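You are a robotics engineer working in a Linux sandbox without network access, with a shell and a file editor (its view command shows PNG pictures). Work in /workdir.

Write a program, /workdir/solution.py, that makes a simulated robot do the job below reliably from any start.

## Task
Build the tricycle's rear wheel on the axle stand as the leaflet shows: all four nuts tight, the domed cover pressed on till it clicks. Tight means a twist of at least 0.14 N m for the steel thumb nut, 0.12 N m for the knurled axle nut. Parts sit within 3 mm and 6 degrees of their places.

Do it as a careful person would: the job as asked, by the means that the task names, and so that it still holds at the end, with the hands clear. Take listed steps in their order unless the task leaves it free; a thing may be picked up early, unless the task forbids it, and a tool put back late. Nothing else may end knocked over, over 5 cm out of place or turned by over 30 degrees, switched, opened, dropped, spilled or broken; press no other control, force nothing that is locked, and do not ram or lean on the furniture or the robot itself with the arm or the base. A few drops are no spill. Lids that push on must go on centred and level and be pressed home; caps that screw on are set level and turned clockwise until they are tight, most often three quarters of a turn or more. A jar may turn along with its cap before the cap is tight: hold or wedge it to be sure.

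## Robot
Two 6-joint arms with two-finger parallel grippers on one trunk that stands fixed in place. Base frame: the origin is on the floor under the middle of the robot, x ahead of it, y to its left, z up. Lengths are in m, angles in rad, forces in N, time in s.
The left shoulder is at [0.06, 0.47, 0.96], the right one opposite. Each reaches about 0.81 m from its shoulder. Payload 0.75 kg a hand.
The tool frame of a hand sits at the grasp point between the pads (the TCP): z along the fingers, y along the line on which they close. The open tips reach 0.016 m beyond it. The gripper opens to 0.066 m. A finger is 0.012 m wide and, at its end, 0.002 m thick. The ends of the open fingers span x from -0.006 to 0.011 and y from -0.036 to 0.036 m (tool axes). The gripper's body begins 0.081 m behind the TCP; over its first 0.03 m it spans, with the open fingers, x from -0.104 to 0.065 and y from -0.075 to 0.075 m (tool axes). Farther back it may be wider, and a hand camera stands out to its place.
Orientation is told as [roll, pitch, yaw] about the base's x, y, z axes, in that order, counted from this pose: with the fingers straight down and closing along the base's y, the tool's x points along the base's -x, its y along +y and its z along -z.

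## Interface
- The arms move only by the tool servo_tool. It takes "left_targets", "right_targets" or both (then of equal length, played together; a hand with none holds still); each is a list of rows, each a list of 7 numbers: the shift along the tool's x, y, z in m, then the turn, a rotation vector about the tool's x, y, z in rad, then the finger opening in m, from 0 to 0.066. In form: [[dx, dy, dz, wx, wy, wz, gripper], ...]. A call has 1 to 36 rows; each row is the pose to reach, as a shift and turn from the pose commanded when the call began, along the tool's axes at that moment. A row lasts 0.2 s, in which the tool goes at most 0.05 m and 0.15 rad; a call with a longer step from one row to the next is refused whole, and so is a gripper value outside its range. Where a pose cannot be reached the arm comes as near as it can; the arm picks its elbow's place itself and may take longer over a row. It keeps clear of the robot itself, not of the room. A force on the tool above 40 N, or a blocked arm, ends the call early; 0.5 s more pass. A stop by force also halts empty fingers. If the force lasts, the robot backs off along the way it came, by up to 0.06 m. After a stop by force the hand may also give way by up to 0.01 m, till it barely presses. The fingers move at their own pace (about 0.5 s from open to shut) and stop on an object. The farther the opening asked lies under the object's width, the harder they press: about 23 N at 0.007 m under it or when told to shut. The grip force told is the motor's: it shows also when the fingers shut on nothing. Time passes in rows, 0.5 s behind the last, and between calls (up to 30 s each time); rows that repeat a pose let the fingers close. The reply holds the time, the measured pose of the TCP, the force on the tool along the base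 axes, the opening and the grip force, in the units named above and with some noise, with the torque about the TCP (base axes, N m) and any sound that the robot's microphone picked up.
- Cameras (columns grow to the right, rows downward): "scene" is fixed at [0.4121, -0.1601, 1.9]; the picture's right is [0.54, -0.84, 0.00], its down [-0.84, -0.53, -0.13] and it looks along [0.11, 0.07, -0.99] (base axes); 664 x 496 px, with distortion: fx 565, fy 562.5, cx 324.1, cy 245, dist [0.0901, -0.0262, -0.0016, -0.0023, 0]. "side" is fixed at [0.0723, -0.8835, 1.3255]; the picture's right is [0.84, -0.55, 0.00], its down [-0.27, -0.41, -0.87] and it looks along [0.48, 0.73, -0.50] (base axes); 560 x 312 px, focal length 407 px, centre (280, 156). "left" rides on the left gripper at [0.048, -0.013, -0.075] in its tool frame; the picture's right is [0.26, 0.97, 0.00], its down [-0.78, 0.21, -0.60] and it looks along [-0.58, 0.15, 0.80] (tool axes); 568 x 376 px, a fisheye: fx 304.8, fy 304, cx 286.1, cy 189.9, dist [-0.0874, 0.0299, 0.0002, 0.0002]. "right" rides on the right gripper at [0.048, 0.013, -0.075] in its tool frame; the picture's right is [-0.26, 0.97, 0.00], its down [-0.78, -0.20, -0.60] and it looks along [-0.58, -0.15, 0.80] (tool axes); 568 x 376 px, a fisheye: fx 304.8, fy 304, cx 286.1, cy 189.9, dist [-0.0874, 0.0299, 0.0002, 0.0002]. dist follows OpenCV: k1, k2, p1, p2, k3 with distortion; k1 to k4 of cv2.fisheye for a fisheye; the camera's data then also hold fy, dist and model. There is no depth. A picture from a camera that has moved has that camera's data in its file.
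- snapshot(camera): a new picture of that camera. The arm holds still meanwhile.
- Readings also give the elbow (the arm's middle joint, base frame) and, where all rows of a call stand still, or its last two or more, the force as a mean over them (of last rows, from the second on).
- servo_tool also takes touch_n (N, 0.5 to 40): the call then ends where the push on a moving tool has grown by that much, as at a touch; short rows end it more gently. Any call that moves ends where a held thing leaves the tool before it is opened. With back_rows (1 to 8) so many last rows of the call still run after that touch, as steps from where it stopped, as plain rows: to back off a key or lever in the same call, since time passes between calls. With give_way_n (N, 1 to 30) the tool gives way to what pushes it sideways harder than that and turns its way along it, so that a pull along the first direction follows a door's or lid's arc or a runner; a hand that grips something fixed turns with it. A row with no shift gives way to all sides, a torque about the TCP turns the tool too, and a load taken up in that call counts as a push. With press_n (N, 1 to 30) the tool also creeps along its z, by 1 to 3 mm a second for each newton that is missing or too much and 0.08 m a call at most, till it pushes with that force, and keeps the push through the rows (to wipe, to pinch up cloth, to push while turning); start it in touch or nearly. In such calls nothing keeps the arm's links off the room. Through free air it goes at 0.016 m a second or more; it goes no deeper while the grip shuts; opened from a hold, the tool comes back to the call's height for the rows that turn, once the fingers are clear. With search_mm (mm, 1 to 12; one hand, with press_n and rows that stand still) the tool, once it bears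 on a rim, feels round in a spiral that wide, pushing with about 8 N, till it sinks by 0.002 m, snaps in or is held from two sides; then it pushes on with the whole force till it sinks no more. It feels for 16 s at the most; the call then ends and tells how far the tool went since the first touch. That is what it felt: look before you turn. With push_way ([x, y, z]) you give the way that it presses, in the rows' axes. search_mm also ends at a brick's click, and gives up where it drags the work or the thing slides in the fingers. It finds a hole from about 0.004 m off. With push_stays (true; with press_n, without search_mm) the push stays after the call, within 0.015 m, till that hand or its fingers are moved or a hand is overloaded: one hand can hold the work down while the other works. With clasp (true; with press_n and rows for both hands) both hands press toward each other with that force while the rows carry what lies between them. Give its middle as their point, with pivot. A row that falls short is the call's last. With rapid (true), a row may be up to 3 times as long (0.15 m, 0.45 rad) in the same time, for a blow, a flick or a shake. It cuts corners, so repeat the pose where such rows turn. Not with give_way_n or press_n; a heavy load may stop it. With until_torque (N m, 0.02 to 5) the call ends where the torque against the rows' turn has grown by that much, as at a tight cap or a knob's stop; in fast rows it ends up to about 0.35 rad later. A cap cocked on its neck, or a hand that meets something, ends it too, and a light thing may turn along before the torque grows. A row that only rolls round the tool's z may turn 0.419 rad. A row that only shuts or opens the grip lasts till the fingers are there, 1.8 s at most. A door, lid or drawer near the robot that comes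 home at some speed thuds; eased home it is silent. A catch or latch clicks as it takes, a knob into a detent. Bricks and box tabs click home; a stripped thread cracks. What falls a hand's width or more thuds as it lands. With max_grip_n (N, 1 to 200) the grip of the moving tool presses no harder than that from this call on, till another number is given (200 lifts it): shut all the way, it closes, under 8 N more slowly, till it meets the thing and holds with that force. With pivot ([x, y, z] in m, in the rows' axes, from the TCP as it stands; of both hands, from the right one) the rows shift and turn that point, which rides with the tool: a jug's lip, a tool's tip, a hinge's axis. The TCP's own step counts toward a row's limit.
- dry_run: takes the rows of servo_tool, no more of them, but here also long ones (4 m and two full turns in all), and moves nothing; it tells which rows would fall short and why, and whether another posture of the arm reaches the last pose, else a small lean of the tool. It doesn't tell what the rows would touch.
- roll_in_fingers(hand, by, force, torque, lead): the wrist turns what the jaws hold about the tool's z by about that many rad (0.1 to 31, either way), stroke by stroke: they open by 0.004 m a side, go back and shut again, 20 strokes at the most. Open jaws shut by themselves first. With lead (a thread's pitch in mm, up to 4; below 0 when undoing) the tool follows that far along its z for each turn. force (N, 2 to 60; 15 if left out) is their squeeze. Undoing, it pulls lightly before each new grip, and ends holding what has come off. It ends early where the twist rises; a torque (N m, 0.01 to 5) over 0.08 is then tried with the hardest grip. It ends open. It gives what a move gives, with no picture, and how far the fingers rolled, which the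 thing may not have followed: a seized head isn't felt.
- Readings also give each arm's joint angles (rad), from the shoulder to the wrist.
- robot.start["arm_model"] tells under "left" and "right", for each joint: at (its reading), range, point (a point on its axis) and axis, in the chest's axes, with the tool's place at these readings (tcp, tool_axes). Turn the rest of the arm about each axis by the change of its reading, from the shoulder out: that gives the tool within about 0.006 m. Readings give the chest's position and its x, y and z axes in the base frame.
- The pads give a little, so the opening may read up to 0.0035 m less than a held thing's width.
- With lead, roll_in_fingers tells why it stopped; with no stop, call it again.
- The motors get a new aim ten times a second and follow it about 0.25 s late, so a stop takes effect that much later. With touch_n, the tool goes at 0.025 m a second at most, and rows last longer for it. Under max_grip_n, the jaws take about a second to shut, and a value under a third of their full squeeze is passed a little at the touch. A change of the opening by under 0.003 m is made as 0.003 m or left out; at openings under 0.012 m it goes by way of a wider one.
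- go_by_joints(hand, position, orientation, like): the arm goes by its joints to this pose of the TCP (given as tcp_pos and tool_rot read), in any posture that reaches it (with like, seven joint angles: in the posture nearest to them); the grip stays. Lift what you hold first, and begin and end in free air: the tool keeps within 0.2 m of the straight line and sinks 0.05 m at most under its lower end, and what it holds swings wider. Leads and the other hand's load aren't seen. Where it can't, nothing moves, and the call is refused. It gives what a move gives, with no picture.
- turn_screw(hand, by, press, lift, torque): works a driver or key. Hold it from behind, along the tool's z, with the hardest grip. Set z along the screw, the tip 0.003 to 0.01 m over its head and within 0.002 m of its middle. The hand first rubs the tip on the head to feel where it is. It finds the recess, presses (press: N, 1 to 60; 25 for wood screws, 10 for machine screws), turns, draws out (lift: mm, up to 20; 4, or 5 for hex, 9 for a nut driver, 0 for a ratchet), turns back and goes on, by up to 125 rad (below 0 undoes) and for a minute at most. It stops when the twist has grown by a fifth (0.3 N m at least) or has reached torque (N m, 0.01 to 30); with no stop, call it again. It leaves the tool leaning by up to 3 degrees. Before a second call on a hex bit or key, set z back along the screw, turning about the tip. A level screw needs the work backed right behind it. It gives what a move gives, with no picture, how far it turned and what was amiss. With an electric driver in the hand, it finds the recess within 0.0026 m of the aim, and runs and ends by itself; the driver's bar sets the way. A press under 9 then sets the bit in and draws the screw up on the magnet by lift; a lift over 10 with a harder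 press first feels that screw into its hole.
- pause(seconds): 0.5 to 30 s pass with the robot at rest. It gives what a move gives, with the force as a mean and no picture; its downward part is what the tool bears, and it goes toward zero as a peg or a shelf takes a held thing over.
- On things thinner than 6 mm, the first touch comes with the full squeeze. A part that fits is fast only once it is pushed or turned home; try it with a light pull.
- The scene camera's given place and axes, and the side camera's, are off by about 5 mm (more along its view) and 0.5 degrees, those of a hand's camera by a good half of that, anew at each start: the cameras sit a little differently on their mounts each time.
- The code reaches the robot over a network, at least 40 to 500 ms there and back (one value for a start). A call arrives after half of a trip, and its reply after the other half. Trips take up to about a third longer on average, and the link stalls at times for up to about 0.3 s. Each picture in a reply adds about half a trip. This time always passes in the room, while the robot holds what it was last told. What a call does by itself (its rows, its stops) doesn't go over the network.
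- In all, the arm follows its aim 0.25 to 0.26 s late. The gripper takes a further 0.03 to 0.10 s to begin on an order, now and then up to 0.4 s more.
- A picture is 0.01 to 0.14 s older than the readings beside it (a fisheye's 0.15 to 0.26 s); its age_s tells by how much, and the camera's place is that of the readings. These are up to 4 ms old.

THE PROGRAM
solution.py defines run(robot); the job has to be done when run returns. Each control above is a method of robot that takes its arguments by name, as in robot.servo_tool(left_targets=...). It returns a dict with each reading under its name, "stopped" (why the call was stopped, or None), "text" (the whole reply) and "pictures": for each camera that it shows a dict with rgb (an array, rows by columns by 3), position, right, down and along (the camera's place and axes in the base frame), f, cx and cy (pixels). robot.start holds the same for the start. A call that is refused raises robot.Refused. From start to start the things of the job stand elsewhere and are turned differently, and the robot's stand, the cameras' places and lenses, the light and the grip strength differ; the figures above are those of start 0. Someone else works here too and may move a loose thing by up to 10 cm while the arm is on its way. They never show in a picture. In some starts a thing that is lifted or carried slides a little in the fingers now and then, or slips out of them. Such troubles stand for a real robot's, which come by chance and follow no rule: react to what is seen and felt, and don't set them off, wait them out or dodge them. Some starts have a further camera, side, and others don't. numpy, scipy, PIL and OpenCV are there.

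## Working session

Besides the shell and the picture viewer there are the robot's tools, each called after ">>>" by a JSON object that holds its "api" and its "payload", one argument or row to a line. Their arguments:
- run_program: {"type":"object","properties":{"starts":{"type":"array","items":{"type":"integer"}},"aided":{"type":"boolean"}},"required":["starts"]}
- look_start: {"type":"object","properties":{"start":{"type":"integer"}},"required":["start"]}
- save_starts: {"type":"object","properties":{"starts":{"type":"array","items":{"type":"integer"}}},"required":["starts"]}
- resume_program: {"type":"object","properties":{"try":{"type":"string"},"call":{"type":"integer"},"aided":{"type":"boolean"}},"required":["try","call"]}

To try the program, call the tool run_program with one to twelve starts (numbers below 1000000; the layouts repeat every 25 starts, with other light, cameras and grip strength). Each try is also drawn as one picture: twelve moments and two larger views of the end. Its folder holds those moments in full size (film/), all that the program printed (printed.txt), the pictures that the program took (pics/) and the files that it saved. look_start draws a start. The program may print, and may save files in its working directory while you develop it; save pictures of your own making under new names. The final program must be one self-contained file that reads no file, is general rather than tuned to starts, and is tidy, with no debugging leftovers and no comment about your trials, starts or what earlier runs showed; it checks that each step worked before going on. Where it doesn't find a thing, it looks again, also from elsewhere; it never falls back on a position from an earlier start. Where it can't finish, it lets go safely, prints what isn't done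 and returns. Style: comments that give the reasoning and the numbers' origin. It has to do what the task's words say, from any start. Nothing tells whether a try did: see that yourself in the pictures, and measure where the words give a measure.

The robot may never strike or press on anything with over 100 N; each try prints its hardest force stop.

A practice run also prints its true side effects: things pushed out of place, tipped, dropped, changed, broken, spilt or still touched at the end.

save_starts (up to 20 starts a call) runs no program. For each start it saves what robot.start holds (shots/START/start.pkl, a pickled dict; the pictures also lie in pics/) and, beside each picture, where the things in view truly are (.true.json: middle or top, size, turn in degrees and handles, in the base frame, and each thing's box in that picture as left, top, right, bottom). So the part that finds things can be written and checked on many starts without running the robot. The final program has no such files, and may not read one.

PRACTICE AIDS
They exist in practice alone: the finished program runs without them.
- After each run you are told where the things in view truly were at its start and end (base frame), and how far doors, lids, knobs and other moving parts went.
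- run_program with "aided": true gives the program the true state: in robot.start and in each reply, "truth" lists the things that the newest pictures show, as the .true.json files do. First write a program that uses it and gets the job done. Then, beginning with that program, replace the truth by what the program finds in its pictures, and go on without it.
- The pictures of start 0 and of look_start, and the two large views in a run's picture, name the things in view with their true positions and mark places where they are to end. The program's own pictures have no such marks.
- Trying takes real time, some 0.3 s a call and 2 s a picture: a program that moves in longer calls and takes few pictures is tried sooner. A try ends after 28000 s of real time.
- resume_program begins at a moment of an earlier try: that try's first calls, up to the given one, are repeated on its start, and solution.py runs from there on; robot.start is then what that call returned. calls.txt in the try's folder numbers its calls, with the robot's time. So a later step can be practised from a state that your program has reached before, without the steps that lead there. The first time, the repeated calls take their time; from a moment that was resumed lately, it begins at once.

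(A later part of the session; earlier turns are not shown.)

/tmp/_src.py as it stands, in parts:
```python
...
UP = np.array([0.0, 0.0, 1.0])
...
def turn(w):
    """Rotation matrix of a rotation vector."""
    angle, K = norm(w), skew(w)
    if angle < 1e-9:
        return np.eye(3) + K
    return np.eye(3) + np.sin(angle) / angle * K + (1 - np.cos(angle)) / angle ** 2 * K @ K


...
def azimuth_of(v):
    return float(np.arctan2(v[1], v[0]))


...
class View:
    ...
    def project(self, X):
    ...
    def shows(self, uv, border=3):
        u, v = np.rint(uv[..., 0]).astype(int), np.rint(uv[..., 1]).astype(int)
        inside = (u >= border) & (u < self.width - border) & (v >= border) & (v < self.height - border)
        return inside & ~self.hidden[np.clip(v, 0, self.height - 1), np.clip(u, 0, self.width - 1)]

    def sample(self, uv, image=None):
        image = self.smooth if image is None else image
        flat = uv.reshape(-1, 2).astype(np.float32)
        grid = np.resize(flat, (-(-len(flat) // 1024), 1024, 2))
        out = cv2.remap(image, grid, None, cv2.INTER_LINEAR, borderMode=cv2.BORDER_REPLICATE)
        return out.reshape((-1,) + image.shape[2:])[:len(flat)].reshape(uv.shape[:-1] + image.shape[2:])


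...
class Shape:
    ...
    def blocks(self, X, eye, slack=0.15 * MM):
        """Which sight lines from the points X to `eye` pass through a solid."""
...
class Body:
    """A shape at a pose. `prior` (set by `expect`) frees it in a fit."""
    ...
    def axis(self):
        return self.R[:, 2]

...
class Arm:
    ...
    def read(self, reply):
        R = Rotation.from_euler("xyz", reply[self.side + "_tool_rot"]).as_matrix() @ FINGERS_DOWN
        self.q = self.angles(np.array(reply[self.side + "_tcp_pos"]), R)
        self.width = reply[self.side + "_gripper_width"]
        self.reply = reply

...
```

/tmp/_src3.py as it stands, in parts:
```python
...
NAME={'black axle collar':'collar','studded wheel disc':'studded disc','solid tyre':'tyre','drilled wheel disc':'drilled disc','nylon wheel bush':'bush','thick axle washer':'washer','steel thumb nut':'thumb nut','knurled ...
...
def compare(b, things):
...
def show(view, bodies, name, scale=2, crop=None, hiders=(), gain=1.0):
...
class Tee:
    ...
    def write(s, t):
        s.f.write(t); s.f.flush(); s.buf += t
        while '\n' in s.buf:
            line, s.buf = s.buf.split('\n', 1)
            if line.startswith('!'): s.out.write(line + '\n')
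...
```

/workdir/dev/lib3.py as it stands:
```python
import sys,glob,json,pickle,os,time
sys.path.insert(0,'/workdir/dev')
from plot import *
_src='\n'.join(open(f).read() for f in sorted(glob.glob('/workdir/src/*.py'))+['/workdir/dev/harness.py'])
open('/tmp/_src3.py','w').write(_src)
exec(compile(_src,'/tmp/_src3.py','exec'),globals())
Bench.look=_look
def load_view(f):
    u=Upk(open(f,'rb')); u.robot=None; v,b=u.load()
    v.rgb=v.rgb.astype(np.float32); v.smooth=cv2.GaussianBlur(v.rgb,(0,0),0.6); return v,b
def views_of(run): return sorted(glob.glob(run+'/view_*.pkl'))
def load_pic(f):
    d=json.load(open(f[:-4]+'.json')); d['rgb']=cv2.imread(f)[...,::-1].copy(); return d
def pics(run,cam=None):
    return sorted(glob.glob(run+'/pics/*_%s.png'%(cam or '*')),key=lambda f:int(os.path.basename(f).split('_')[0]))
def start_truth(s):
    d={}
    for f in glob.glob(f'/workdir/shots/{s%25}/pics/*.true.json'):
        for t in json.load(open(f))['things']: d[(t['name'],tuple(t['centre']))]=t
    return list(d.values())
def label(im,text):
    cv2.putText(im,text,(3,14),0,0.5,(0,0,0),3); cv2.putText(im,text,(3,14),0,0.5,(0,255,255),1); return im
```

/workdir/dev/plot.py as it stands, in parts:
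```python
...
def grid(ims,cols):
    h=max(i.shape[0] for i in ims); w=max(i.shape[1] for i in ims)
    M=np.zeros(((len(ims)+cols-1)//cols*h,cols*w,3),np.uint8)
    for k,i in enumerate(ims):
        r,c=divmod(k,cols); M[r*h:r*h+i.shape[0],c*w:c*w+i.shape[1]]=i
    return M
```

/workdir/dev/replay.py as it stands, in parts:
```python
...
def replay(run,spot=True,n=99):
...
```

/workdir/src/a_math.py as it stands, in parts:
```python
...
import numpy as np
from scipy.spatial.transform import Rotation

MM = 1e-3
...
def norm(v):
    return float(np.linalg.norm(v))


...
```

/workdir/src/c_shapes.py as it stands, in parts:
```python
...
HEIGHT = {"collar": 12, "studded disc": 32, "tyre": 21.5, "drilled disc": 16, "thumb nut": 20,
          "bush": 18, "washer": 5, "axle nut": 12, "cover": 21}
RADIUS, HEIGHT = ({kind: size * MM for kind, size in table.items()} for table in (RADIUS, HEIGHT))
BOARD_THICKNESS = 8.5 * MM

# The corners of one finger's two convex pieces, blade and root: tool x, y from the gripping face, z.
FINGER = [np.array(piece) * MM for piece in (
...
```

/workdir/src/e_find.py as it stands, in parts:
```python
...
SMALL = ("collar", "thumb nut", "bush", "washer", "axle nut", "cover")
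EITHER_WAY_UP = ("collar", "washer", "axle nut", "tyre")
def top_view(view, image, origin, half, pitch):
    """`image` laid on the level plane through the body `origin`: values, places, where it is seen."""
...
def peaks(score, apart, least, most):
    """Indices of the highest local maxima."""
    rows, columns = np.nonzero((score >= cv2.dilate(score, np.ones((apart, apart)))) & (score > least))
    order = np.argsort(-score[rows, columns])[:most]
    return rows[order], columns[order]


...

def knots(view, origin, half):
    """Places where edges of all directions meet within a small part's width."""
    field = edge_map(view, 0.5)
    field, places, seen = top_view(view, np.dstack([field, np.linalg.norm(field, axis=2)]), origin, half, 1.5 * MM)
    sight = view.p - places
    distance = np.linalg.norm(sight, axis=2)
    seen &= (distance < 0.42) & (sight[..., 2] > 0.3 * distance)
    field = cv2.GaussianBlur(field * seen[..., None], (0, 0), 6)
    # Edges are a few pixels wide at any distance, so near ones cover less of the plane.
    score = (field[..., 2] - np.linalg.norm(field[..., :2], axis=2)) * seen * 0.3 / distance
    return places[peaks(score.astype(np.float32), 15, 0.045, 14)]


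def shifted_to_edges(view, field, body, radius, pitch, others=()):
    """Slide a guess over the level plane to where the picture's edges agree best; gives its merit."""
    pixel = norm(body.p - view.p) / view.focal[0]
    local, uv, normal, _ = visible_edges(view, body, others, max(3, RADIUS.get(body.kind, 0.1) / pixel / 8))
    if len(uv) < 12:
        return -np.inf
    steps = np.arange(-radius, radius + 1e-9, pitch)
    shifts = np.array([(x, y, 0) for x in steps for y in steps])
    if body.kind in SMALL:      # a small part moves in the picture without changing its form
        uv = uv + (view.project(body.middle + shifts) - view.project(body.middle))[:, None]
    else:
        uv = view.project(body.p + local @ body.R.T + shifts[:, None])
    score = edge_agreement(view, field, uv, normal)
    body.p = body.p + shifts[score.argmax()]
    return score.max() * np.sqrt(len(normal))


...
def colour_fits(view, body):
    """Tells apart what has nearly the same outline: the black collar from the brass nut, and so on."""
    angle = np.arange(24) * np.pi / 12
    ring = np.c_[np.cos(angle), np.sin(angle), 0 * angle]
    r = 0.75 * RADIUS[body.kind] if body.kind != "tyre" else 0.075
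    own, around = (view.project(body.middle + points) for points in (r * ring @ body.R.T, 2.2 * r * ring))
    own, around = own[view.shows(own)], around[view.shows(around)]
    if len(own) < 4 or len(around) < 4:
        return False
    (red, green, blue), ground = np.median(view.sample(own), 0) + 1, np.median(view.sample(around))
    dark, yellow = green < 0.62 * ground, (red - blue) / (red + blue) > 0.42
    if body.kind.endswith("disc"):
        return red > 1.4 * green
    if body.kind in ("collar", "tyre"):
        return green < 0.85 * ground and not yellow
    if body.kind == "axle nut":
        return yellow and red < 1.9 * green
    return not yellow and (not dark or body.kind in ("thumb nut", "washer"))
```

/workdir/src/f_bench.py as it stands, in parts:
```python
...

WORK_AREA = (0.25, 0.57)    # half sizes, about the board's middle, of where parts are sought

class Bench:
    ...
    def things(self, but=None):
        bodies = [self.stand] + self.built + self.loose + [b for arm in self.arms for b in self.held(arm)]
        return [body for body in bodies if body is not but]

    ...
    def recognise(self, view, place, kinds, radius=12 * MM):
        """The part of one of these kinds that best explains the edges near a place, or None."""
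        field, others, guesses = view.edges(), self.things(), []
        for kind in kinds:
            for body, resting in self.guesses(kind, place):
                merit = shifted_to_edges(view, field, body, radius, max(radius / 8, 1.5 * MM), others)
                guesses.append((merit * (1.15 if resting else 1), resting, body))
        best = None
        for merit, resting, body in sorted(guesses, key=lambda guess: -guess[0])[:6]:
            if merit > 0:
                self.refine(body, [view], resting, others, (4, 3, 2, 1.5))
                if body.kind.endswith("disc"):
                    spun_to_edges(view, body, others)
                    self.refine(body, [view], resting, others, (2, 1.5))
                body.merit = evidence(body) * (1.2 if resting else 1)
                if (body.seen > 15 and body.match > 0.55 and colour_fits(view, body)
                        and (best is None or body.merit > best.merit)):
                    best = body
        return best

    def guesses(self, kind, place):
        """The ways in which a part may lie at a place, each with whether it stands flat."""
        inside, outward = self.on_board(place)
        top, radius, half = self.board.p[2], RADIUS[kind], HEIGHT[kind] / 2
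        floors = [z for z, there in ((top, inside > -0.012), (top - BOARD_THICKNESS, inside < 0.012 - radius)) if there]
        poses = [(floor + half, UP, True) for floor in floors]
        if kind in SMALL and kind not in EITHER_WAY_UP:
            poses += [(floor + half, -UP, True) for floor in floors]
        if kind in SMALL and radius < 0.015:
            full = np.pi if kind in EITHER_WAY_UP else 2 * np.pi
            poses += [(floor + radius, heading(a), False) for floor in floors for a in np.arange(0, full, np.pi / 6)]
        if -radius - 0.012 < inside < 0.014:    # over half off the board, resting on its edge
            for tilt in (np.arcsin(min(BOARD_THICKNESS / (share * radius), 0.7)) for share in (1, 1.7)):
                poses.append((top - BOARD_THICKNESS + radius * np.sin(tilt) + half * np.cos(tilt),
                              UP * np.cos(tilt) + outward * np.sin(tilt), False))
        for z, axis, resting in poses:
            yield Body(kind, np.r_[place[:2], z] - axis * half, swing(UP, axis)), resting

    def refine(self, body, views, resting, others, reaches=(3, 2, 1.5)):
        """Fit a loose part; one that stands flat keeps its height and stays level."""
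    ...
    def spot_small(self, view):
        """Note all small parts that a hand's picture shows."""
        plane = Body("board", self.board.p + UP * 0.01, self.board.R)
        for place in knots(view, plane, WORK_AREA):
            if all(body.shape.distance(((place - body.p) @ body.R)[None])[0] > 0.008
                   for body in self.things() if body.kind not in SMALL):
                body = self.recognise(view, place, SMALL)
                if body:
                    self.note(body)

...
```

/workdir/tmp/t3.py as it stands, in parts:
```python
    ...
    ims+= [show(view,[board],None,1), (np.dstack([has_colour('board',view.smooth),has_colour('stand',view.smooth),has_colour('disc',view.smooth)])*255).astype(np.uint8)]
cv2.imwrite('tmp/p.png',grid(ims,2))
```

>>> {"api": "run_program", "payload": {
  "starts": [25,26,27,29,32,35,36,38,40,43,46,47]
}}

```text
start 25: the program ran to its end; ended at 11 s after 5 calls; force stops 0; side effects: none; picture: runs/008_start25/film.png
truly, at the start (base frame, m): black axle collar middle [0.509, 0.331, 0.746], turned 153.0 degrees; studded wheel disc middle [0.706, -0.311, 0.765], turned 179.0 degrees; solid tyre middle [0.671, 0.221, 0.76], turned -178.0 degrees; drilled wheel disc middle [0.532, -0.495, 0.756], turned -87.0 degrees; nylon wheel bush middle [0.531, 0.243, 0.758], turned -22.0 degrees; thick axle washer middle [0.49, 0.13, 0.759], turned -90.0 degrees; steel thumb nut middle [0.476, -0.13, 0.759], turned -173.0 degrees; steel thumb nut middle [0.473, -0.091, 0.759], turned -2.0 degrees; steel thumb nut middle [0.536, -0.304, 0.759], turned 66.0 degrees; knurled axle nut middle [0.479, 0.049, 0.755], turned 79.0 degrees; domed axle cover middle [0.452, -0.031, 0.759], turned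 21.0 degrees
truly, at the end (base frame, m): black axle collar middle [0.509, 0.331, 0.746], turned 153.0 degrees; studded wheel disc middle [0.706, -0.311, 0.765], turned 179.0 degrees; solid tyre middle [0.671, 0.221, 0.76], turned -178.0 degrees; drilled wheel disc middle [0.532, -0.495, 0.756], turned -87.0 degrees; nylon wheel bush middle [0.531, 0.243, 0.758], turned -22.0 degrees; thick axle washer middle [0.49, 0.13, 0.759], turned -90.0 degrees; steel thumb nut middle [0.476, -0.13, 0.759], turned -173.0 degrees; steel thumb nut middle [0.473, -0.091, 0.759], turned -2.0 degrees; steel thumb nut middle [0.536, -0.304, 0.759], turned 66.0 degrees; knurled axle nut middle [0.479, 0.049, 0.755], turned 79.0 degrees; domed axle cover middle [0.452, -0.031, 0.759], turned 21.0 degrees; wheel board middle [0.6, -0.1, 0.752], turned -90.0 degrees; axle stand middle [0.64, -0.1, 0.795], turned -90.0 degrees
! [True, True] Traceback (most recent call last):
! crashed AttributeError: Can't get local object 'go.<locals>.<lambda>'

start 26: the program ran to its end; ended at 10 s after 5 calls; force stops 0; side effects: none; picture: runs/008_start26/film.png
truly, at the start (base frame, m): black axle collar middle [0.449, 0.217, 0.755], turned -109.0 degrees; studded wheel disc middle [0.626, -0.295, 0.765], turned -90.0 degrees; solid tyre middle [0.626, 0.098, 0.76], turned -132.0 degrees; drilled wheel disc middle [0.433, -0.424, 0.757], turned 17.0 degrees; nylon wheel bush middle [0.579, 0.248, 0.758], turned -70.0 degrees; thick axle washer middle [0.44, 0.13, 0.759], turned -90.0 degrees; steel thumb nut middle [0.438, 0.017, 0.759], turned -92.0 degrees; steel thumb nut middle [0.432, -0.042, 0.759], turned -114.0 degrees; steel thumb nut middle [0.394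, -0.301, 0.759], turned -151.0 degrees; knurled axle nut middle [0.38, 0.007, 0.751], turned -94.0 degrees; domed axle cover middle [0.461, -0.131, 0.759], turned 117.0 degrees; wheel board middle [0.55, -0.1, 0.752], turned -90.0 degrees; axle stand middle [0.59, -0.1, 0.795], turned -90.0 degrees
truly, at the end (base frame, m): black axle collar middle [0.449, 0.217, 0.755], turned -109.0 degrees; studded wheel disc middle [0.626, -0.295, 0.765], turned -90.0 degrees; solid tyre middle [0.626, 0.098, 0.76], turned -132.0 degrees; drilled wheel disc middle [0.433, -0.424, 0.757], turned 17.0 degrees; nylon wheel bush middle [0.579, 0.248, 0.758], turned -70.0 degrees; thick axle washer middle [0.44, 0.13, 0.759], turned -90.0 degrees; steel thumb nut middle [0.438, 0.017, 0.759], turned -92.0 degrees; steel thumb nut middle [0.432, -0.042, 0.759], turned -114.0 degrees; steel thumb nut middle [0.394, -0.301, 0.759], turned -151.0 degrees; knurled axle nut middle [0.38, 0.007, 0.751], turned -94.0 degrees; domed axle cover middle [0.461, -0.131, 0.759], turned 117.0 degrees; wheel board middle [0.55, -0.1, 0.752], turned -90.0 degrees; axle stand middle [0.59, -0.1, 0.795], turned -90.0 degrees
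! [True, True] Traceback (most recent call last):
! crashed AttributeError: Can't get local object 'go.<locals>.<lambda>'

start 27: the program ran to its end; ended at 10 s after 5 calls; force stops 0; side effects: none; picture: runs/008_start27/film.png
truly, at the start (base frame, m): black axle collar middle [0.453, 0.256, 0.755], turned 110.0 degrees; studded wheel disc middle [0.676, -0.295, 0.765], turned -90.0 degrees; solid tyre middle [0.685, 0.209, 0.76], turned 27.0 degrees; drilled wheel disc middle [0.537, -0.504, 0.755], turned -157.0 degrees; nylon wheel bush middle [0.497, 0.247, 0.758], turned 139.0 degrees; thick axle washer middle [0.49, 0.13, 0.759], turned -90.0 degrees; steel thumb nut middle [0.509, -0.096, 0.759], turned -17.0 degrees; steel thumb nut middle [0.456, -0.053, 0.759], turned -71.0 degrees; steel thumb nut middle [0.542, -0.289, 0.759], turned 33.0 degrees; knurled axle nut middle [0.434, 0.033, 0.751], turned 21.0 degrees; domed axle cover middle [0.49, 0.005, 0.759], turned -90.0 degrees; wheel board middle [0.6, -0.1, 0.752], turned -90.0 degrees; axle stand middle [0.64, -0.1, 0.795], turned -90.0 degrees
truly, at the end (base frame, m): black axle collar middle [0.453, 0.256, 0.755], turned 110.0 degrees; studded wheel disc middle [0.676, -0.295, 0.765], turned -90.0 degrees; solid tyre middle [0.685, 0.209, 0.76], turned 27.0 degrees; drilled wheel disc middle [0.537, -0.504, 0.755], turned -157.0 degrees; nylon wheel bush middle [0.497, 0.247, 0.758], turned 139.0 degrees; thick axle washer middle [0.49, 0.13, 0.759], turned -90.0 degrees; steel thumb nut middle [0.509, -0.096, 0.759], turned -17.0 degrees; steel thumb nut middle [0.456, -0.053, 0.759], turned -71.0 degrees; steel thumb nut middle [0.542, -0.289, 0.759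], turned 33.0 degrees; knurled axle nut middle [0.434, 0.033, 0.751], turned 21.0 degrees; domed axle cover middle [0.49, 0.005, 0.759], turned -90.0 degrees; wheel board middle [0.6, -0.1, 0.752], turned -90.0 degrees; axle stand middle [0.64, -0.1, 0.795], turned -90.0 degrees
! [True, True] Traceback (most recent call last):
! crashed AttributeError: Can't get local object 'go.<locals>.<lambda>'

start 29: the program ran to its end; ended at 10 s after 5 calls; force stops 0; side effects: none; picture: runs/008_start29/film.png
truly, at the start (base frame, m): black axle collar middle [0.43, 0.123, 0.755], turned -93.0 degrees; studded wheel disc middle [0.555, -0.47, 0.765], turned -163.0 degrees; solid tyre middle [0.505, -0.025, 0.76], turned -90.0 degrees; drilled wheel disc middle [0.318, -0.626, 0.757], turned -8.0 degrees; nylon wheel bush middle [0.483, 0.107, 0.758], turned -98.0 degrees; thick axle washer middle [0.34, -0.02, 0.759], turned -90.0 degrees; steel thumb nut middle [0.309, -0.294, 0.759], turned 69.0 degrees; steel thumb nut middle [0.421, -0.387, 0.759], turned -40.0 degrees; steel thumb nut middle [0.424, -0.451, 0.759], turned 61.0 degrees; knurled axle nut middle [0.282, -0.107, 0.751], turned -70.0 degrees; domed axle cover middle [0.627, -0.273, 0.755], turned -25.0 degrees; axle stand middle [0.49, -0.25, 0.795], turned -90.0 degrees; wheel board middle [0.45, -0.25, 0.752], turned -90.0 degrees; wheel leaflet middle [0.784, -0.219, 0.873], turned -90.0 degrees
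truly, at the end (base frame, m): black axle collar middle [0.43, 0.123, 0.755], turned -93.0 degrees; studded wheel disc middle [0.555, -0.47, 0.765], turned -163.0 degrees; solid tyre middle [0.505, -0.025, 0.76], turned -90.0 degrees; drilled wheel disc middle [0.318, -0.626, 0.757], turned -8.0 degrees; nylon wheel bush middle [0.483, 0.107, 0.758], turned -98.0 degrees; thick axle washer middle [0.34, -0.02, 0.759], turned -90.0 degrees; steel thumb nut middle [0.309, -0.294, 0.759], turned 69.0 degrees; steel thumb nut middle [0.421, -0.387, 0.759], turned -40.0 degrees; steel thumb nut middle [0.424, -0.451, 0.759], turned 61.0 degrees; knurled axle nut middle [0.282, -0.107, 0.751], turned -70.0 degrees; domed axle cover middle [0.627, -0.273, 0.755], turned -25.0 degrees; wheel board middle [0.45, -0.25, 0.752], turned -90.0 degrees; axle stand middle [0.49, -0.25, 0.795], turned -90.0 degrees
! [True, True] Traceback (most recent call last):
! crashed AttributeError: Can't get local object 'go.<locals>.<lambda>'

start 32: the program ran to its end; ended at 10 s after 5 calls; force stops 0; side effects: none; picture: runs/008_start32/film.png
truly, at the start (base frame, m): black axle collar middle [0.585, 0.306, 0.755], turned -32.0 degrees; studded wheel disc middle [0.626, -0.245, 0.765], turned -90.0 degrees; solid tyre middle [0.58, 0.149, 0.76], turned 175.0 degrees; drilled wheel disc middle [0.47, -0.423, 0.757], turned 173.0 degrees; nylon wheel bush middle [0.491, 0.288, 0.758], turned -33.0 degrees; thick axle washer middle [0.44, 0.18, 0.759], turned -90.0 degrees; steel thumb nut middle [0.409, -0.12, 0.759], turned -129.0 degrees; steel thumb nut middle [0.513, -0.174, 0.759], turned 139.0 degrees; steel thumb nut middle [0.411, -0.307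, 0.759], turned -130.0 degrees; knurled axle nut middle [0.379, 0.13, 0.75], turned 86.0 degrees; domed axle cover middle [0.44, 0.055, 0.759], turned -90.0 degrees; wheel board middle [0.55, -0.05, 0.752], turned -90.0 degrees; axle stand middle [0.59, -0.05, 0.795], turned -90.0 degrees
truly, at the end (base frame, m): black axle collar middle [0.585, 0.306, 0.755], turned -32.0 degrees; studded wheel disc middle [0.626, -0.245, 0.765], turned -90.0 degrees; solid tyre middle [0.58, 0.149, 0.76], turned 175.0 degrees; drilled wheel disc middle [0.47, -0.423, 0.757], turned 173.0 degrees; nylon wheel bush middle [0.491, 0.288, 0.758], turned -33.0 degrees; thick axle washer middle [0.44, 0.18, 0.759], turned -90.0 degrees; steel thumb nut middle [0.409, -0.12, 0.759], turned -129.0 degrees; steel thumb nut middle [0.513, -0.174, 0.759], turned 139.0 degrees; steel thumb nut middle [0.411, -0.307, 0.759], turned -130.0 degrees; knurled axle nut middle [0.379, 0.13, 0.75], turned 86.0 degrees; domed axle cover middle [0.44, 0.055, 0.759], turned -90.0 degrees; wheel board middle [0.55, -0.05, 0.752], turned -90.0 degrees; axle stand middle [0.59, -0.05, 0.795], turned -90.0 degrees
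! [True, True] Traceback (most recent call last):
! crashed AttributeError: Can't get local object 'go.<locals>.<lambda>'

start 35: the program ran to its end; ended at 10 s after 5 calls; force stops 0; side effects: none; picture: runs/008_start35/film.png
truly, at the start (base frame, m): black axle collar middle [0.493, 0.293, 0.746], turned 21.0 degrees; studded wheel disc middle [0.626, -0.345, 0.765], turned -90.0 degrees; solid tyre middle [0.608, 0.164, 0.76], turned 179.0 degrees; drilled wheel disc middle [0.444, -0.455, 0.757], turned 20.0 degrees; nylon wheel bush middle [0.375, 0.139, 0.752], turned 84.0 degrees; thick axle washer middle [0.44, 0.08, 0.759], turned -90.0 degrees; steel thumb nut middle [0.51, -0.288, 0.759], turned -43.0 degrees; steel thumb nut middle [0.417, -0.273, 0.759], turned 0.0 degrees; steel thumb nut middle [0.44, -0.339, 0.759], turned -90.0 degrees; knurled axle nut middle [0.496, 0.033, 0.755], turned 113.0 degrees; domed axle cover middle [0.4, -0.114, 0.759], turned 23.0 degrees; wheel board middle [0.55, -0.15, 0.752], turned -90.0 degrees; axle stand middle [0.59, -0.15, 0.795], turned -90.0 degrees
truly, at the end (base frame, m): black axle collar middle [0.493, 0.293, 0.746], turned 21.0 degrees; studded wheel disc middle [0.626, -0.345, 0.765], turned -90.0 degrees; solid tyre middle [0.608, 0.164, 0.76], turned 179.0 degrees; drilled wheel disc middle [0.444, -0.455, 0.757], turned 20.0 degrees; nylon wheel bush middle [0.375, 0.139, 0.752], turned 84.0 degrees; thick axle washer middle [0.44, 0.08, 0.759], turned -90.0 degrees; steel thumb nut middle [0.51, -0.288, 0.759], turned -43.0 degrees; steel thumb nut middle [0.417, -0.273, 0.759], turned 0.0 degrees; steel thumb nut middle [0.44, -0.339, 0.759], turned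 -90.0 degrees; knurled axle nut middle [0.496, 0.033, 0.755], turned 113.0 degrees; domed axle cover middle [0.4, -0.114, 0.759], turned 23.0 degrees; wheel board middle [0.55, -0.15, 0.752], turned -90.0 degrees; axle stand middle [0.59, -0.15, 0.795], turned -90.0 degrees
! [True, True] Traceback (most recent call last):
! crashed AttributeError: Can't get local object 'go.<locals>.<lambda>'

start 36: the program ran to its end; ended at 11 s after 5 calls; force stops 0; side effects: none; picture: runs/008_start36/film.png
truly, at the start (base frame, m): black axle collar middle [0.453, 0.134, 0.755], turned -78.0 degrees; studded wheel disc middle [0.702, -0.44, 0.765], turned 104.0 degrees; solid tyre middle [0.672, 0.133, 0.76], turned 86.0 degrees; drilled wheel disc middle [0.528, -0.505, 0.757], turned -90.0 degrees; nylon wheel bush middle [0.465, 0.222, 0.749], turned 113.0 degrees; thick axle washer middle [0.49, 0.03, 0.759], turned -90.0 degrees; steel thumb nut middle [0.531, -0.315, 0.759], turned -93.0 degrees; steel thumb nut middle [0.483, -0.149, 0.759], turned -157.0 degrees; steel thumb nut middle [0.432, -0.397, 0.75], turned -28.0 degrees; knurled axle nut middle [0.441, -0.176, 0.755], turned -46.0 degrees; domed axle cover middle [0.49, -0.095, 0.759], turned -90.0 degrees; wheel board middle [0.6, -0.2, 0.752], turned -90.0 degrees; axle stand middle [0.64, -0.2, 0.795], turned -90.0 degrees
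truly, at the end (base frame, m): black axle collar middle [0.453, 0.134, 0.755], turned -78.0 degrees; studded wheel disc middle [0.702, -0.44, 0.765], turned 104.0 degrees; solid tyre middle [0.672, 0.133, 0.76], turned 86.0 degrees; drilled wheel disc middle [0.528, -0.505, 0.757], turned -90.0 degrees; nylon wheel bush middle [0.465, 0.222, 0.749], turned 113.0 degrees; thick axle washer middle [0.49, 0.03, 0.759], turned -90.0 degrees; steel thumb nut middle [0.531, -0.315, 0.759], turned -93.0 degrees; steel thumb nut middle [0.483, -0.149, 0.759], turned -157.0 degrees; steel thumb nut middle [0.432, -0.397, 0.75], turned -28.0 degrees; knurled axle nut middle [0.441, -0.176, 0.755], turned -46.0 degrees; domed axle cover middle [0.49, -0.095, 0.759], turned -90.0 degrees; wheel board middle [0.6, -0.2, 0.752], turned -90.0 degrees; axle stand middle [0.64, -0.2, 0.795], turned -90.0 degrees
! [True, True] Traceback (most recent call last):
! crashed AttributeError: Can't get local object 'go.<locals>.<lambda>'

start 38: the program ran to its end; ended at 9 s after 5 calls; force stops 0; side effects: none; picture: runs/008_start38/film.png
truly, at the start (base frame, m): black axle collar middle [0.594, 0.268, 0.746], turned -115.0 degrees; studded wheel disc middle [0.626, -0.345, 0.765], turned -90.0 degrees; solid tyre middle [0.601, 0.107, 0.76], turned 22.0 degrees; drilled wheel disc middle [0.533, -0.531, 0.757], turned -20.0 degrees; nylon wheel bush middle [0.393, 0.091, 0.758], turned -81.0 degrees; thick axle washer middle [0.44, 0.08, 0.759], turned -90.0 degrees; steel thumb nut middle [0.485, -0.27, 0.759], turned -124.0 degrees; steel thumb nut middle [0.414, -0.184, 0.759], turned 25.0 degrees; steel thumb nut middle [0.354, -0.357, 0.75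], turned -45.0 degrees; knurled axle nut middle [0.38, 0.032, 0.75], turned -68.0 degrees; domed axle cover middle [0.439, -0.053, 0.759], turned -87.0 degrees; wheel board middle [0.55, -0.15, 0.752], turned -90.0 degrees; axle stand middle [0.59, -0.15, 0.795], turned -90.0 degrees
truly, at the end (base frame, m): black axle collar middle [0.594, 0.268, 0.746], turned -115.0 degrees; studded wheel disc middle [0.626, -0.345, 0.765], turned -90.0 degrees; solid tyre middle [0.601, 0.107, 0.76], turned 22.0 degrees; drilled wheel disc middle [0.533, -0.531, 0.757], turned -20.0 degrees; nylon wheel bush middle [0.393, 0.091, 0.758], turned -81.0 degrees; thick axle washer middle [0.44, 0.08, 0.759], turned -90.0 degrees; steel thumb nut middle [0.485, -0.27, 0.759], turned -124.0 degrees; steel thumb nut middle [0.414, -0.184, 0.759], turned 25.0 degrees; steel thumb nut middle [0.354, -0.357, 0.75], turned -45.0 degrees; knurled axle nut middle [0.38, 0.032, 0.75], turned -68.0 degrees; domed axle cover middle [0.439, -0.053, 0.759], turned -87.0 degrees; wheel board middle [0.55, -0.15, 0.752], turned -90.0 degrees; axle stand middle [0.59, -0.15, 0.795], turned -90.0 degrees
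! [True, True] Traceback (most recent call last):
! crashed AttributeError: Can't get local object 'go.<locals>.<lambda>'

start 40: the program ran to its end; ended at 9 s after 5 calls; force stops 0; side effects: none; picture: runs/008_start40/film.png
truly, at the start (base frame, m): black axle collar middle [0.433, 0.119, 0.751], turned -25.0 degrees; studded wheel disc middle [0.708, -0.309, 0.765], turned -89.0 degrees; solid tyre middle [0.637, 0.143, 0.76], turned -89.0 degrees; drilled wheel disc middle [0.579, -0.479, 0.757], turned -99.0 degrees; nylon wheel bush middle [0.633, 0.329, 0.749], turned -108.0 degrees; thick axle washer middle [0.49, 0.13, 0.759], turned -90.0 degrees; steel thumb nut middle [0.561, -0.242, 0.759], turned 145.0 degrees; steel thumb nut middle [0.457, -0.239, 0.759], turned -122.0 degrees; steel thumb nut middle [0.569, -0.351, 0.759], turned -119.0 degrees; knurled axle nut middle [0.507, 0.067, 0.755], turned 125.0 degrees; domed axle cover middle [0.45, -0.113, 0.759], turned 31.0 degrees; wheel board middle [0.6, -0.1, 0.752], turned -90.0 degrees; axle stand middle [0.64, -0.1, 0.795], turned -90.0 degrees
truly, at the end (base frame, m): black axle collar middle [0.433, 0.119, 0.751], turned -25.0 degrees; studded wheel disc middle [0.708, -0.309, 0.765], turned -89.0 degrees; solid tyre middle [0.637, 0.143, 0.76], turned -89.0 degrees; drilled wheel disc middle [0.579, -0.479, 0.757], turned -99.0 degrees; nylon wheel bush middle [0.633, 0.329, 0.749], turned -108.0 degrees; thick axle washer middle [0.49, 0.13, 0.759], turned -90.0 degrees; steel thumb nut middle [0.561, -0.242, 0.759], turned 145.0 degrees; steel thumb nut middle [0.457, -0.239, 0.759], turned -122.0 degrees; steel thumb nut middle [0.569, -0.351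, 0.759], turned -119.0 degrees; knurled axle nut middle [0.507, 0.067, 0.755], turned 125.0 degrees; domed axle cover middle [0.45, -0.113, 0.759], turned 31.0 degrees; wheel board middle [0.6, -0.1, 0.752], turned -90.0 degrees; axle stand middle [0.64, -0.1, 0.795], turned -90.0 degrees
! [True, True] Traceback (most recent call last):
! crashed AttributeError: Can't get local object 'go.<locals>.<lambda>'

start 43: the program ran to its end; ended at 10 s after 5 calls; force stops 0; side effects: none; picture: runs/008_start43/film.png
truly, at the start (base frame, m): black axle collar middle [0.478, 0.153, 0.755], turned 92.0 degrees; studded wheel disc middle [0.576, -0.395, 0.765], turned -90.0 degrees; solid tyre middle [0.582, 0.018, 0.76], turned 99.0 degrees; drilled wheel disc middle [0.405, -0.529, 0.757], turned -102.0 degrees; nylon wheel bush middle [0.462, 0.236, 0.749], turned 17.0 degrees; thick axle washer middle [0.39, 0.03, 0.759], turned -90.0 degrees; steel thumb nut middle [0.369, -0.158, 0.759], turned -121.0 degrees; steel thumb nut middle [0.658, -0.207, 0.759], turned 60.0 degrees; steel thumb nut middle [0.583, -0.494, 0.759], turned 32.0 degrees; knurled axle nut middle [0.326, -0.276, 0.751], turned -86.0 degrees; domed axle cover middle [0.46, -0.324, 0.759], turned 121.0 degrees; wheel board middle [0.5, -0.2, 0.752], turned -90.0 degrees; axle stand middle [0.54, -0.2, 0.795], turned -90.0 degrees
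truly, at the end (base frame, m): black axle collar middle [0.478, 0.153, 0.755], turned 92.0 degrees; studded wheel disc middle [0.576, -0.395, 0.765], turned -90.0 degrees; solid tyre middle [0.582, 0.018, 0.76], turned 99.0 degrees; drilled wheel disc middle [0.405, -0.529, 0.757], turned -102.0 degrees; nylon wheel bush middle [0.462, 0.236, 0.749], turned 17.0 degrees; thick axle washer middle [0.39, 0.03, 0.759], turned -90.0 degrees; steel thumb nut middle [0.369, -0.158, 0.759], turned -121.0 degrees; steel thumb nut middle [0.658, -0.207, 0.759], turned 60.0 degrees; steel thumb nut middle [0.583, -0.494, 0.759], turned 32.0 degrees; knurled axle nut middle [0.326, -0.276, 0.751], turned -86.0 degrees; domed axle cover middle [0.46, -0.324, 0.759], turned 121.0 degrees; wheel board middle [0.5, -0.2, 0.752], turned -90.0 degrees; axle stand middle [0.54, -0.2, 0.795], turned -90.0 degrees
! [True, True] Traceback (most recent call last):
! crashed AttributeError: Can't get local object 'go.<locals>.<lambda>'

start 46: the program ran to its end; ended at 11 s after 5 calls; force stops 0; side effects: none; picture: runs/008_start46/film.png
truly, at the start (base frame, m): black axle collar middle [0.492, 0.15, 0.755], turned 130.0 degrees; studded wheel disc middle [0.626, -0.245, 0.765], turned -90.0 degrees; solid tyre middle [0.632, 0.215, 0.76], turned 93.0 degrees; drilled wheel disc middle [0.526, -0.434, 0.757], turned -1.0 degrees; nylon wheel bush middle [0.487, 0.25, 0.758], turned -125.0 degrees; thick axle washer middle [0.44, 0.18, 0.759], turned -90.0 degrees; steel thumb nut middle [0.451, -0.217, 0.759], turned -24.0 degrees; steel thumb nut middle [0.397, -0.139, 0.759], turned 8.0 degrees; steel thumb nut middle [0.404, -0.395, 0.759],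 turned -87.0 degrees; knurled axle nut middle [0.383, -0.03, 0.751], turned 105.0 degrees; domed axle cover middle [0.458, -0.009, 0.759], turned -150.0 degrees; wheel board middle [0.55, -0.05, 0.752], turned -90.0 degrees; axle stand middle [0.59, -0.05, 0.795], turned -90.0 degrees
truly, at the end (base frame, m): black axle collar middle [0.492, 0.15, 0.755], turned 130.0 degrees; studded wheel disc middle [0.626, -0.245, 0.765], turned -90.0 degrees; solid tyre middle [0.632, 0.215, 0.76], turned 93.0 degrees; drilled wheel disc middle [0.526, -0.434, 0.757], turned -1.0 degrees; nylon wheel bush middle [0.487, 0.25, 0.758], turned -125.0 degrees; thick axle washer middle [0.44, 0.18, 0.759], turned -90.0 degrees; steel thumb nut middle [0.451, -0.217, 0.759], turned -24.0 degrees; steel thumb nut middle [0.397, -0.139, 0.759], turned 8.0 degrees; steel thumb nut middle [0.404, -0.395, 0.759], turned -87.0 degrees; knurled axle nut middle [0.383, -0.03, 0.751], turned 105.0 degrees; domed axle cover middle [0.458, -0.009, 0.759], turned -150.0 degrees; wheel board middle [0.55, -0.05, 0.752], turned -90.0 degrees; axle stand middle [0.59, -0.05, 0.795], turned -90.0 degrees
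! [True, True] Traceback (most recent call last):
! crashed AttributeError: Can't get local object 'go.<locals>.<lambda>'

start 47: the program ran to its end; ended at 11 s after 5 calls; force stops 0; side effects: none; picture: runs/008_start47/film.png
truly, at the start (base frame, m): black axle collar middle [0.515, 0.142, 0.755], turned 56.0 degrees; studded wheel disc middle [0.723, -0.332, 0.765], turned -84.0 degrees; solid tyre middle [0.709, 0.201, 0.76], turned 114.0 degrees; drilled wheel disc middle [0.616, -0.539, 0.757], turned 99.0 degrees; nylon wheel bush middle [0.5, 0.298, 0.749], turned 146.0 degrees; thick axle washer middle [0.54, 0.08, 0.759], turned -90.0 degrees; steel thumb nut middle [0.598, -0.308, 0.759], turned 145.0 degrees; steel thumb nut middle [0.563, -0.102, 0.759], turned 52.0 degrees; steel thumb nut middle [0.618, -0.355, 0.759], turned -106.0 degrees; knurled axle nut middle [0.493, -0.063, 0.755], turned 172.0 degrees; domed axle cover middle [0.516, -0.19, 0.759], turned 60.0 degrees; wheel board middle [0.65, -0.15, 0.752], turned -90.0 degrees
truly, at the end (base frame, m): black axle collar middle [0.515, 0.142, 0.755], turned 56.0 degrees; studded wheel disc middle [0.723, -0.332, 0.765], turned -84.0 degrees; solid tyre middle [0.709, 0.201, 0.76], turned 114.0 degrees; drilled wheel disc middle [0.616, -0.539, 0.757], turned 99.0 degrees; nylon wheel bush middle [0.5, 0.298, 0.749], turned 146.0 degrees; thick axle washer middle [0.54, 0.08, 0.759], turned -90.0 degrees; steel thumb nut middle [0.598, -0.308, 0.759], turned 145.0 degrees; steel thumb nut middle [0.563, -0.102, 0.759], turned 52.0 degrees; steel thumb nut middle [0.618, -0.355, 0.759], turned -106.0 degrees; knurled axle nut middle [0.493, -0.063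, 0.755], turned 172.0 degrees; domed axle cover middle [0.516, -0.19, 0.759], turned 60.0 degrees; wheel board middle [0.65, -0.15, 0.752], turned -90.0 degrees; axle stand middle [0.69, -0.15, 0.795], turned -90.0 degrees
! [True, True] Traceback (most recent call last):
! crashed AttributeError: Can't get local object 'go.<locals>.<lambda>'
```

```bash
cd /workdir; rm -rf runs/008_*; cat > tmp/v3.py <<'E'
import sys; sys.path.insert(0,'dev')
from replay import *
# crops of each true small part in each survey view with the right model fitted
rows=[]
for run in sys.argv[2:]:
    b,views=replay(run,False); T=start_truth(int(run.split('start')[-1]))
    w=b.robot.truth['thick axle washer']['centre']; S=np.array([w[0]+0.15,w[1]-0.23,0.7487]); Y=turn(UP*azimuth_of(b.board.R[:,0]))
    for t in T:
        k=NAME.get(t['name'])
        if k not in sys.argv[1].split(','): continue
        c=b.stand.p+Y@(np.array(t['centre'])-S)
        for v in views:
            uv=v.project(c)
            if not v.shows(uv,15): continue
            body=Body(k,c-UP*HEIGHT[k]/2); b.refine(body,[v],True,[])
            h=22
            rows.append(label(show(v,[body],None,4,(uv[0]-h,uv[1]-h,uv[0]+h,uv[1]+h)),'%.2f %d'%(body.match,body.seen)))
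cv2.imwrite('tmp/p.png',grid(rows[:45],9))
E
python3 tmp/v3.py cover,washer runs/007_start{0,1,2,10,13,22}
```

```text
(no output)
```

View /workdir/tmp/p.png

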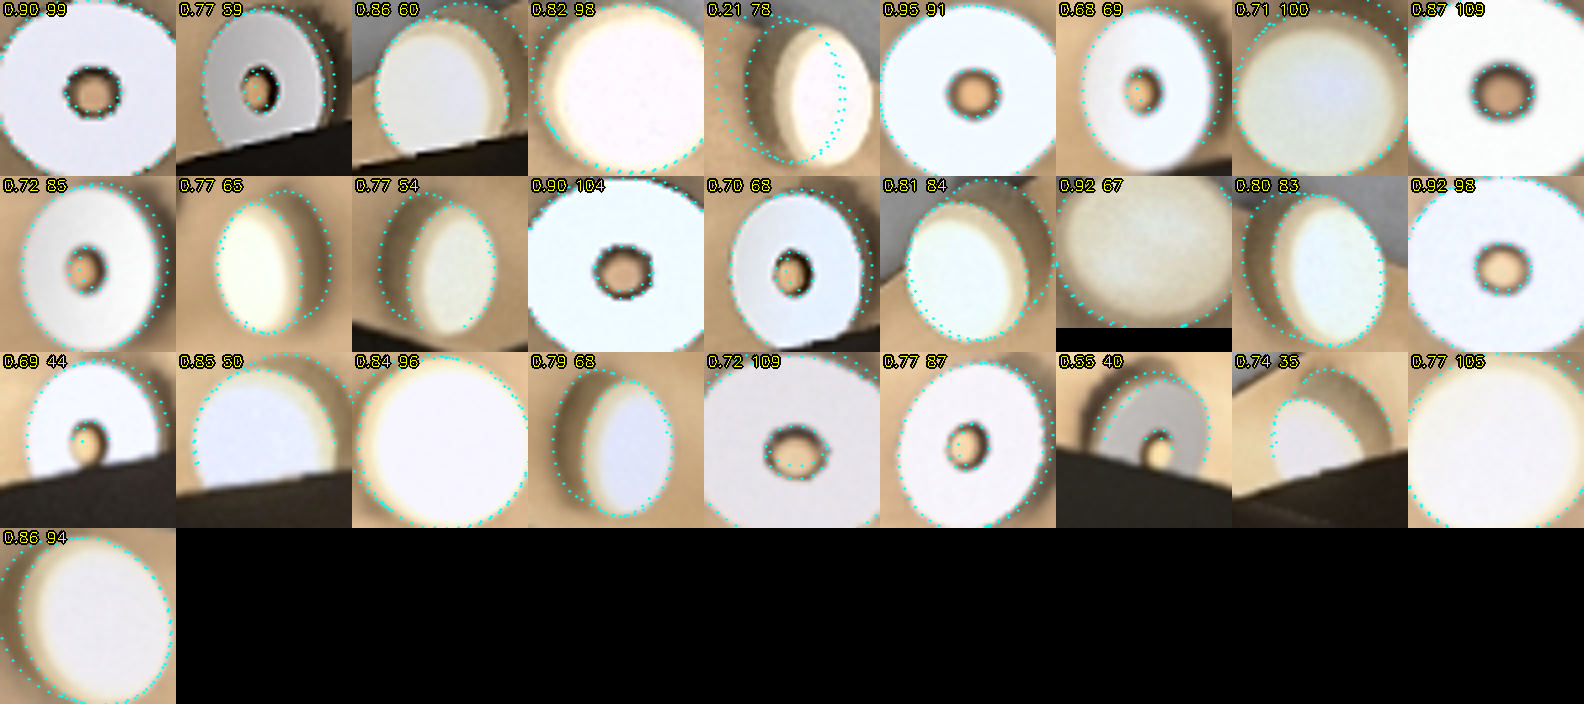

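```bash
cd /workdir; python3 - <<'E'
p='src/e_find.py'; s=open(p).read()
old=s[s.index("def knots("):s.index("def shifted_to_edges")]
new='''def blobs(view, origin, half):
    """Places that differ in colour from what lies around them, over about a small part's width."""
    rgb, places, seen = top_view(view, view.smooth, origin, half, 2 * MM)
    sight = view.p - places
    distance = np.linalg.norm(sight, axis=2)
    seen &= (distance < 0.48) & (sight[..., 2] > 0.35 * distance)
    if not seen.any():
        return []
    rgb = np.clip(rgb, 0, 255).astype(np.uint8)
    nearest = distance_transform_edt(~seen, return_distances=False, return_indices=True)
    rgb = rgb[tuple(nearest)]       # what isn't seen counts as its nearest neighbour that is
    ground = cv2.medianBlur(rgb, 41).astype(np.float32)     # a median keeps the board's edge
    odd = np.minimum(np.linalg.norm(rgb - ground, axis=2) / (ground.mean(2) + 30) / 0.45, 1) * seen
    score = cv2.GaussianBlur(odd.astype(np.float32), (0, 0), 4.5) * seen
    return places[peaks(score, 9, 0.22, 40)]


'''
s=s.replace(old,new)
old=s[s.index('    (red, green, blue), ground'):s.index('    if body.kind.endswith("disc"):\n        return red')]
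new='''    colour, ground = np.median(view.sample(own), 0) + 1, np.median(view.sample(around))
    red, green, blue = colour
    dark, yellow = green < 0.62 * ground, (red - blue) / (red + blue) > 0.4
    if body.kind in ("washer", "cover"):
        top = body.middle + body.axis * np.sign(body.axis[2]) * HEIGHT[body.kind] / 2
        face = view.project(top + np.vstack([ring * r * MM for r in (2, 5, 8)]) @ body.R.T)
        face = view.sample(face[view.shows(face)])
        if body.axis[2] > 0 and len(face) and (face.std(0).max() > 0.1 * face.mean()) != (body.kind == "washer"):
            return False    # the one has a hole, the other is plain
'''
s=s.replace(old,new)
open(p,'w').write(s)
p='src/a_math.py'; s=open(p).read()
s=s.replace("from scipy.spatial","from scipy.ndimage import distance_transform_edt\nfrom scipy.spatial")
open(p,'w').write(s)
p='src/f_bench.py'; s=open(p).read()
old=s[s.index("        for place in knots("):s.index("                body = self.recognise(view, place, SMALL)")]
new='''        for place in blobs(view, plane, WORK_AREA):
            around = place + np.array([(0, 0, 0), (1, 0, 0), (-1, 0, 0), (0, 1, 0), (0, -1, 0)]) * 6 * MM
            if not any(body.shape.blocks((around - body.p) @ body.R, (view.p - body.p) @ body.R).any()
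                       for body in self.things() if body.kind not in SMALL):
'''
s=s.replace(old,new)
s=s.replace('''        if kind in SMALL and kind not in EITHER_WAY_UP:
''','''        if kind == "washer":
            poses.append((top + PEG_SHOULDER + half, UP, True))
        if kind in SMALL and kind not in EITHER_WAY_UP:
''')
s=s.replace("WORK_AREA = (0.25, 0.57)    # half","WORK_AREA = (0.23, 0.57)    # half")
open(p,'w').write(s)
p='src/c_shapes.py'; s=open(p).read()
s=s.replace("BOARD_THICKNESS = 8.5 * MM\n","BOARD_THICKNESS = 8.5 * MM\nPEG_SHOULDER = 8 * MM       # the washer waits on a peg, this far above the board\n")
open(p,'w').write(s)
E
cat > tmp/v4.py <<'E'
import sys; sys.path.insert(0,'dev')
from replay import *
ims=[]
for run in sys.argv[1:]:
    t=time.time(); b,views=replay(run,True,5); print(run,'%.1fs'%(time.time()-t)); compare(b,start_truth(int(run.split('start')[-1])))
    plane = Body("board", b.board.p + UP * 0.01, b.board.R)
    for v in views:
        im=show(v,b.loose,None,1)
        for p in blobs(v,plane,WORK_AREA): cv2.drawMarker(im,tuple(int(x) for x in v.project(p)),(255,0,0),cv2.MARKER_CROSS,8)
        ims.append(im[:300])
cv2.imwrite('tmp/p.png',grid(ims[:15],3))
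E
python3 tmp/v4.py runs/007_start{1,10,13,0,2,22}
```

```text
Traceback (most recent call last):
  File "/workdir/tmp/v4.py", line 5, in <module>
    t=time.time(); b,views=replay(run,True,5); print(run,'%.1fs'%(time.time()-t)); compare(b,start_truth(int(run.split('start')[-1])))
                           ~~~~~~^^^^^^^^^^^^
  File "/workdir/dev/replay.py", line 24, in replay
    if spot and v.placed: b.spot_big(v); b.spot_small(v)
                                         ~~~~~~~~~~~~^^^
  File "/tmp/_src3.py", line 1042, in spot_small
    body = self.recognise(view, place, SMALL)
  File "/tmp/_src3.py", line 993, in recognise
    if (body.seen > 15 and body.match > 0.55 and colour_fits(view, body)
                                                 ~~~~~~~~~~~^^^^^^^^^^^^
  File "/tmp/_src3.py", line 838, in colour_fits
    face = view.sample(face[view.shows(face)])
  File "/tmp/_src3.py", line 135, in sample
    out = cv2.remap(image, grid, None, cv2.INTER_LINEAR, borderMode=cv2.BORDER_REPLICATE)
cv2.error: OpenCV(4.12.0) /io/opencv/modules/imgproc/src/imgwarp.cpp:1703: error: (-215:Assertion failed) !_map1.empty() in function 'remap'
```

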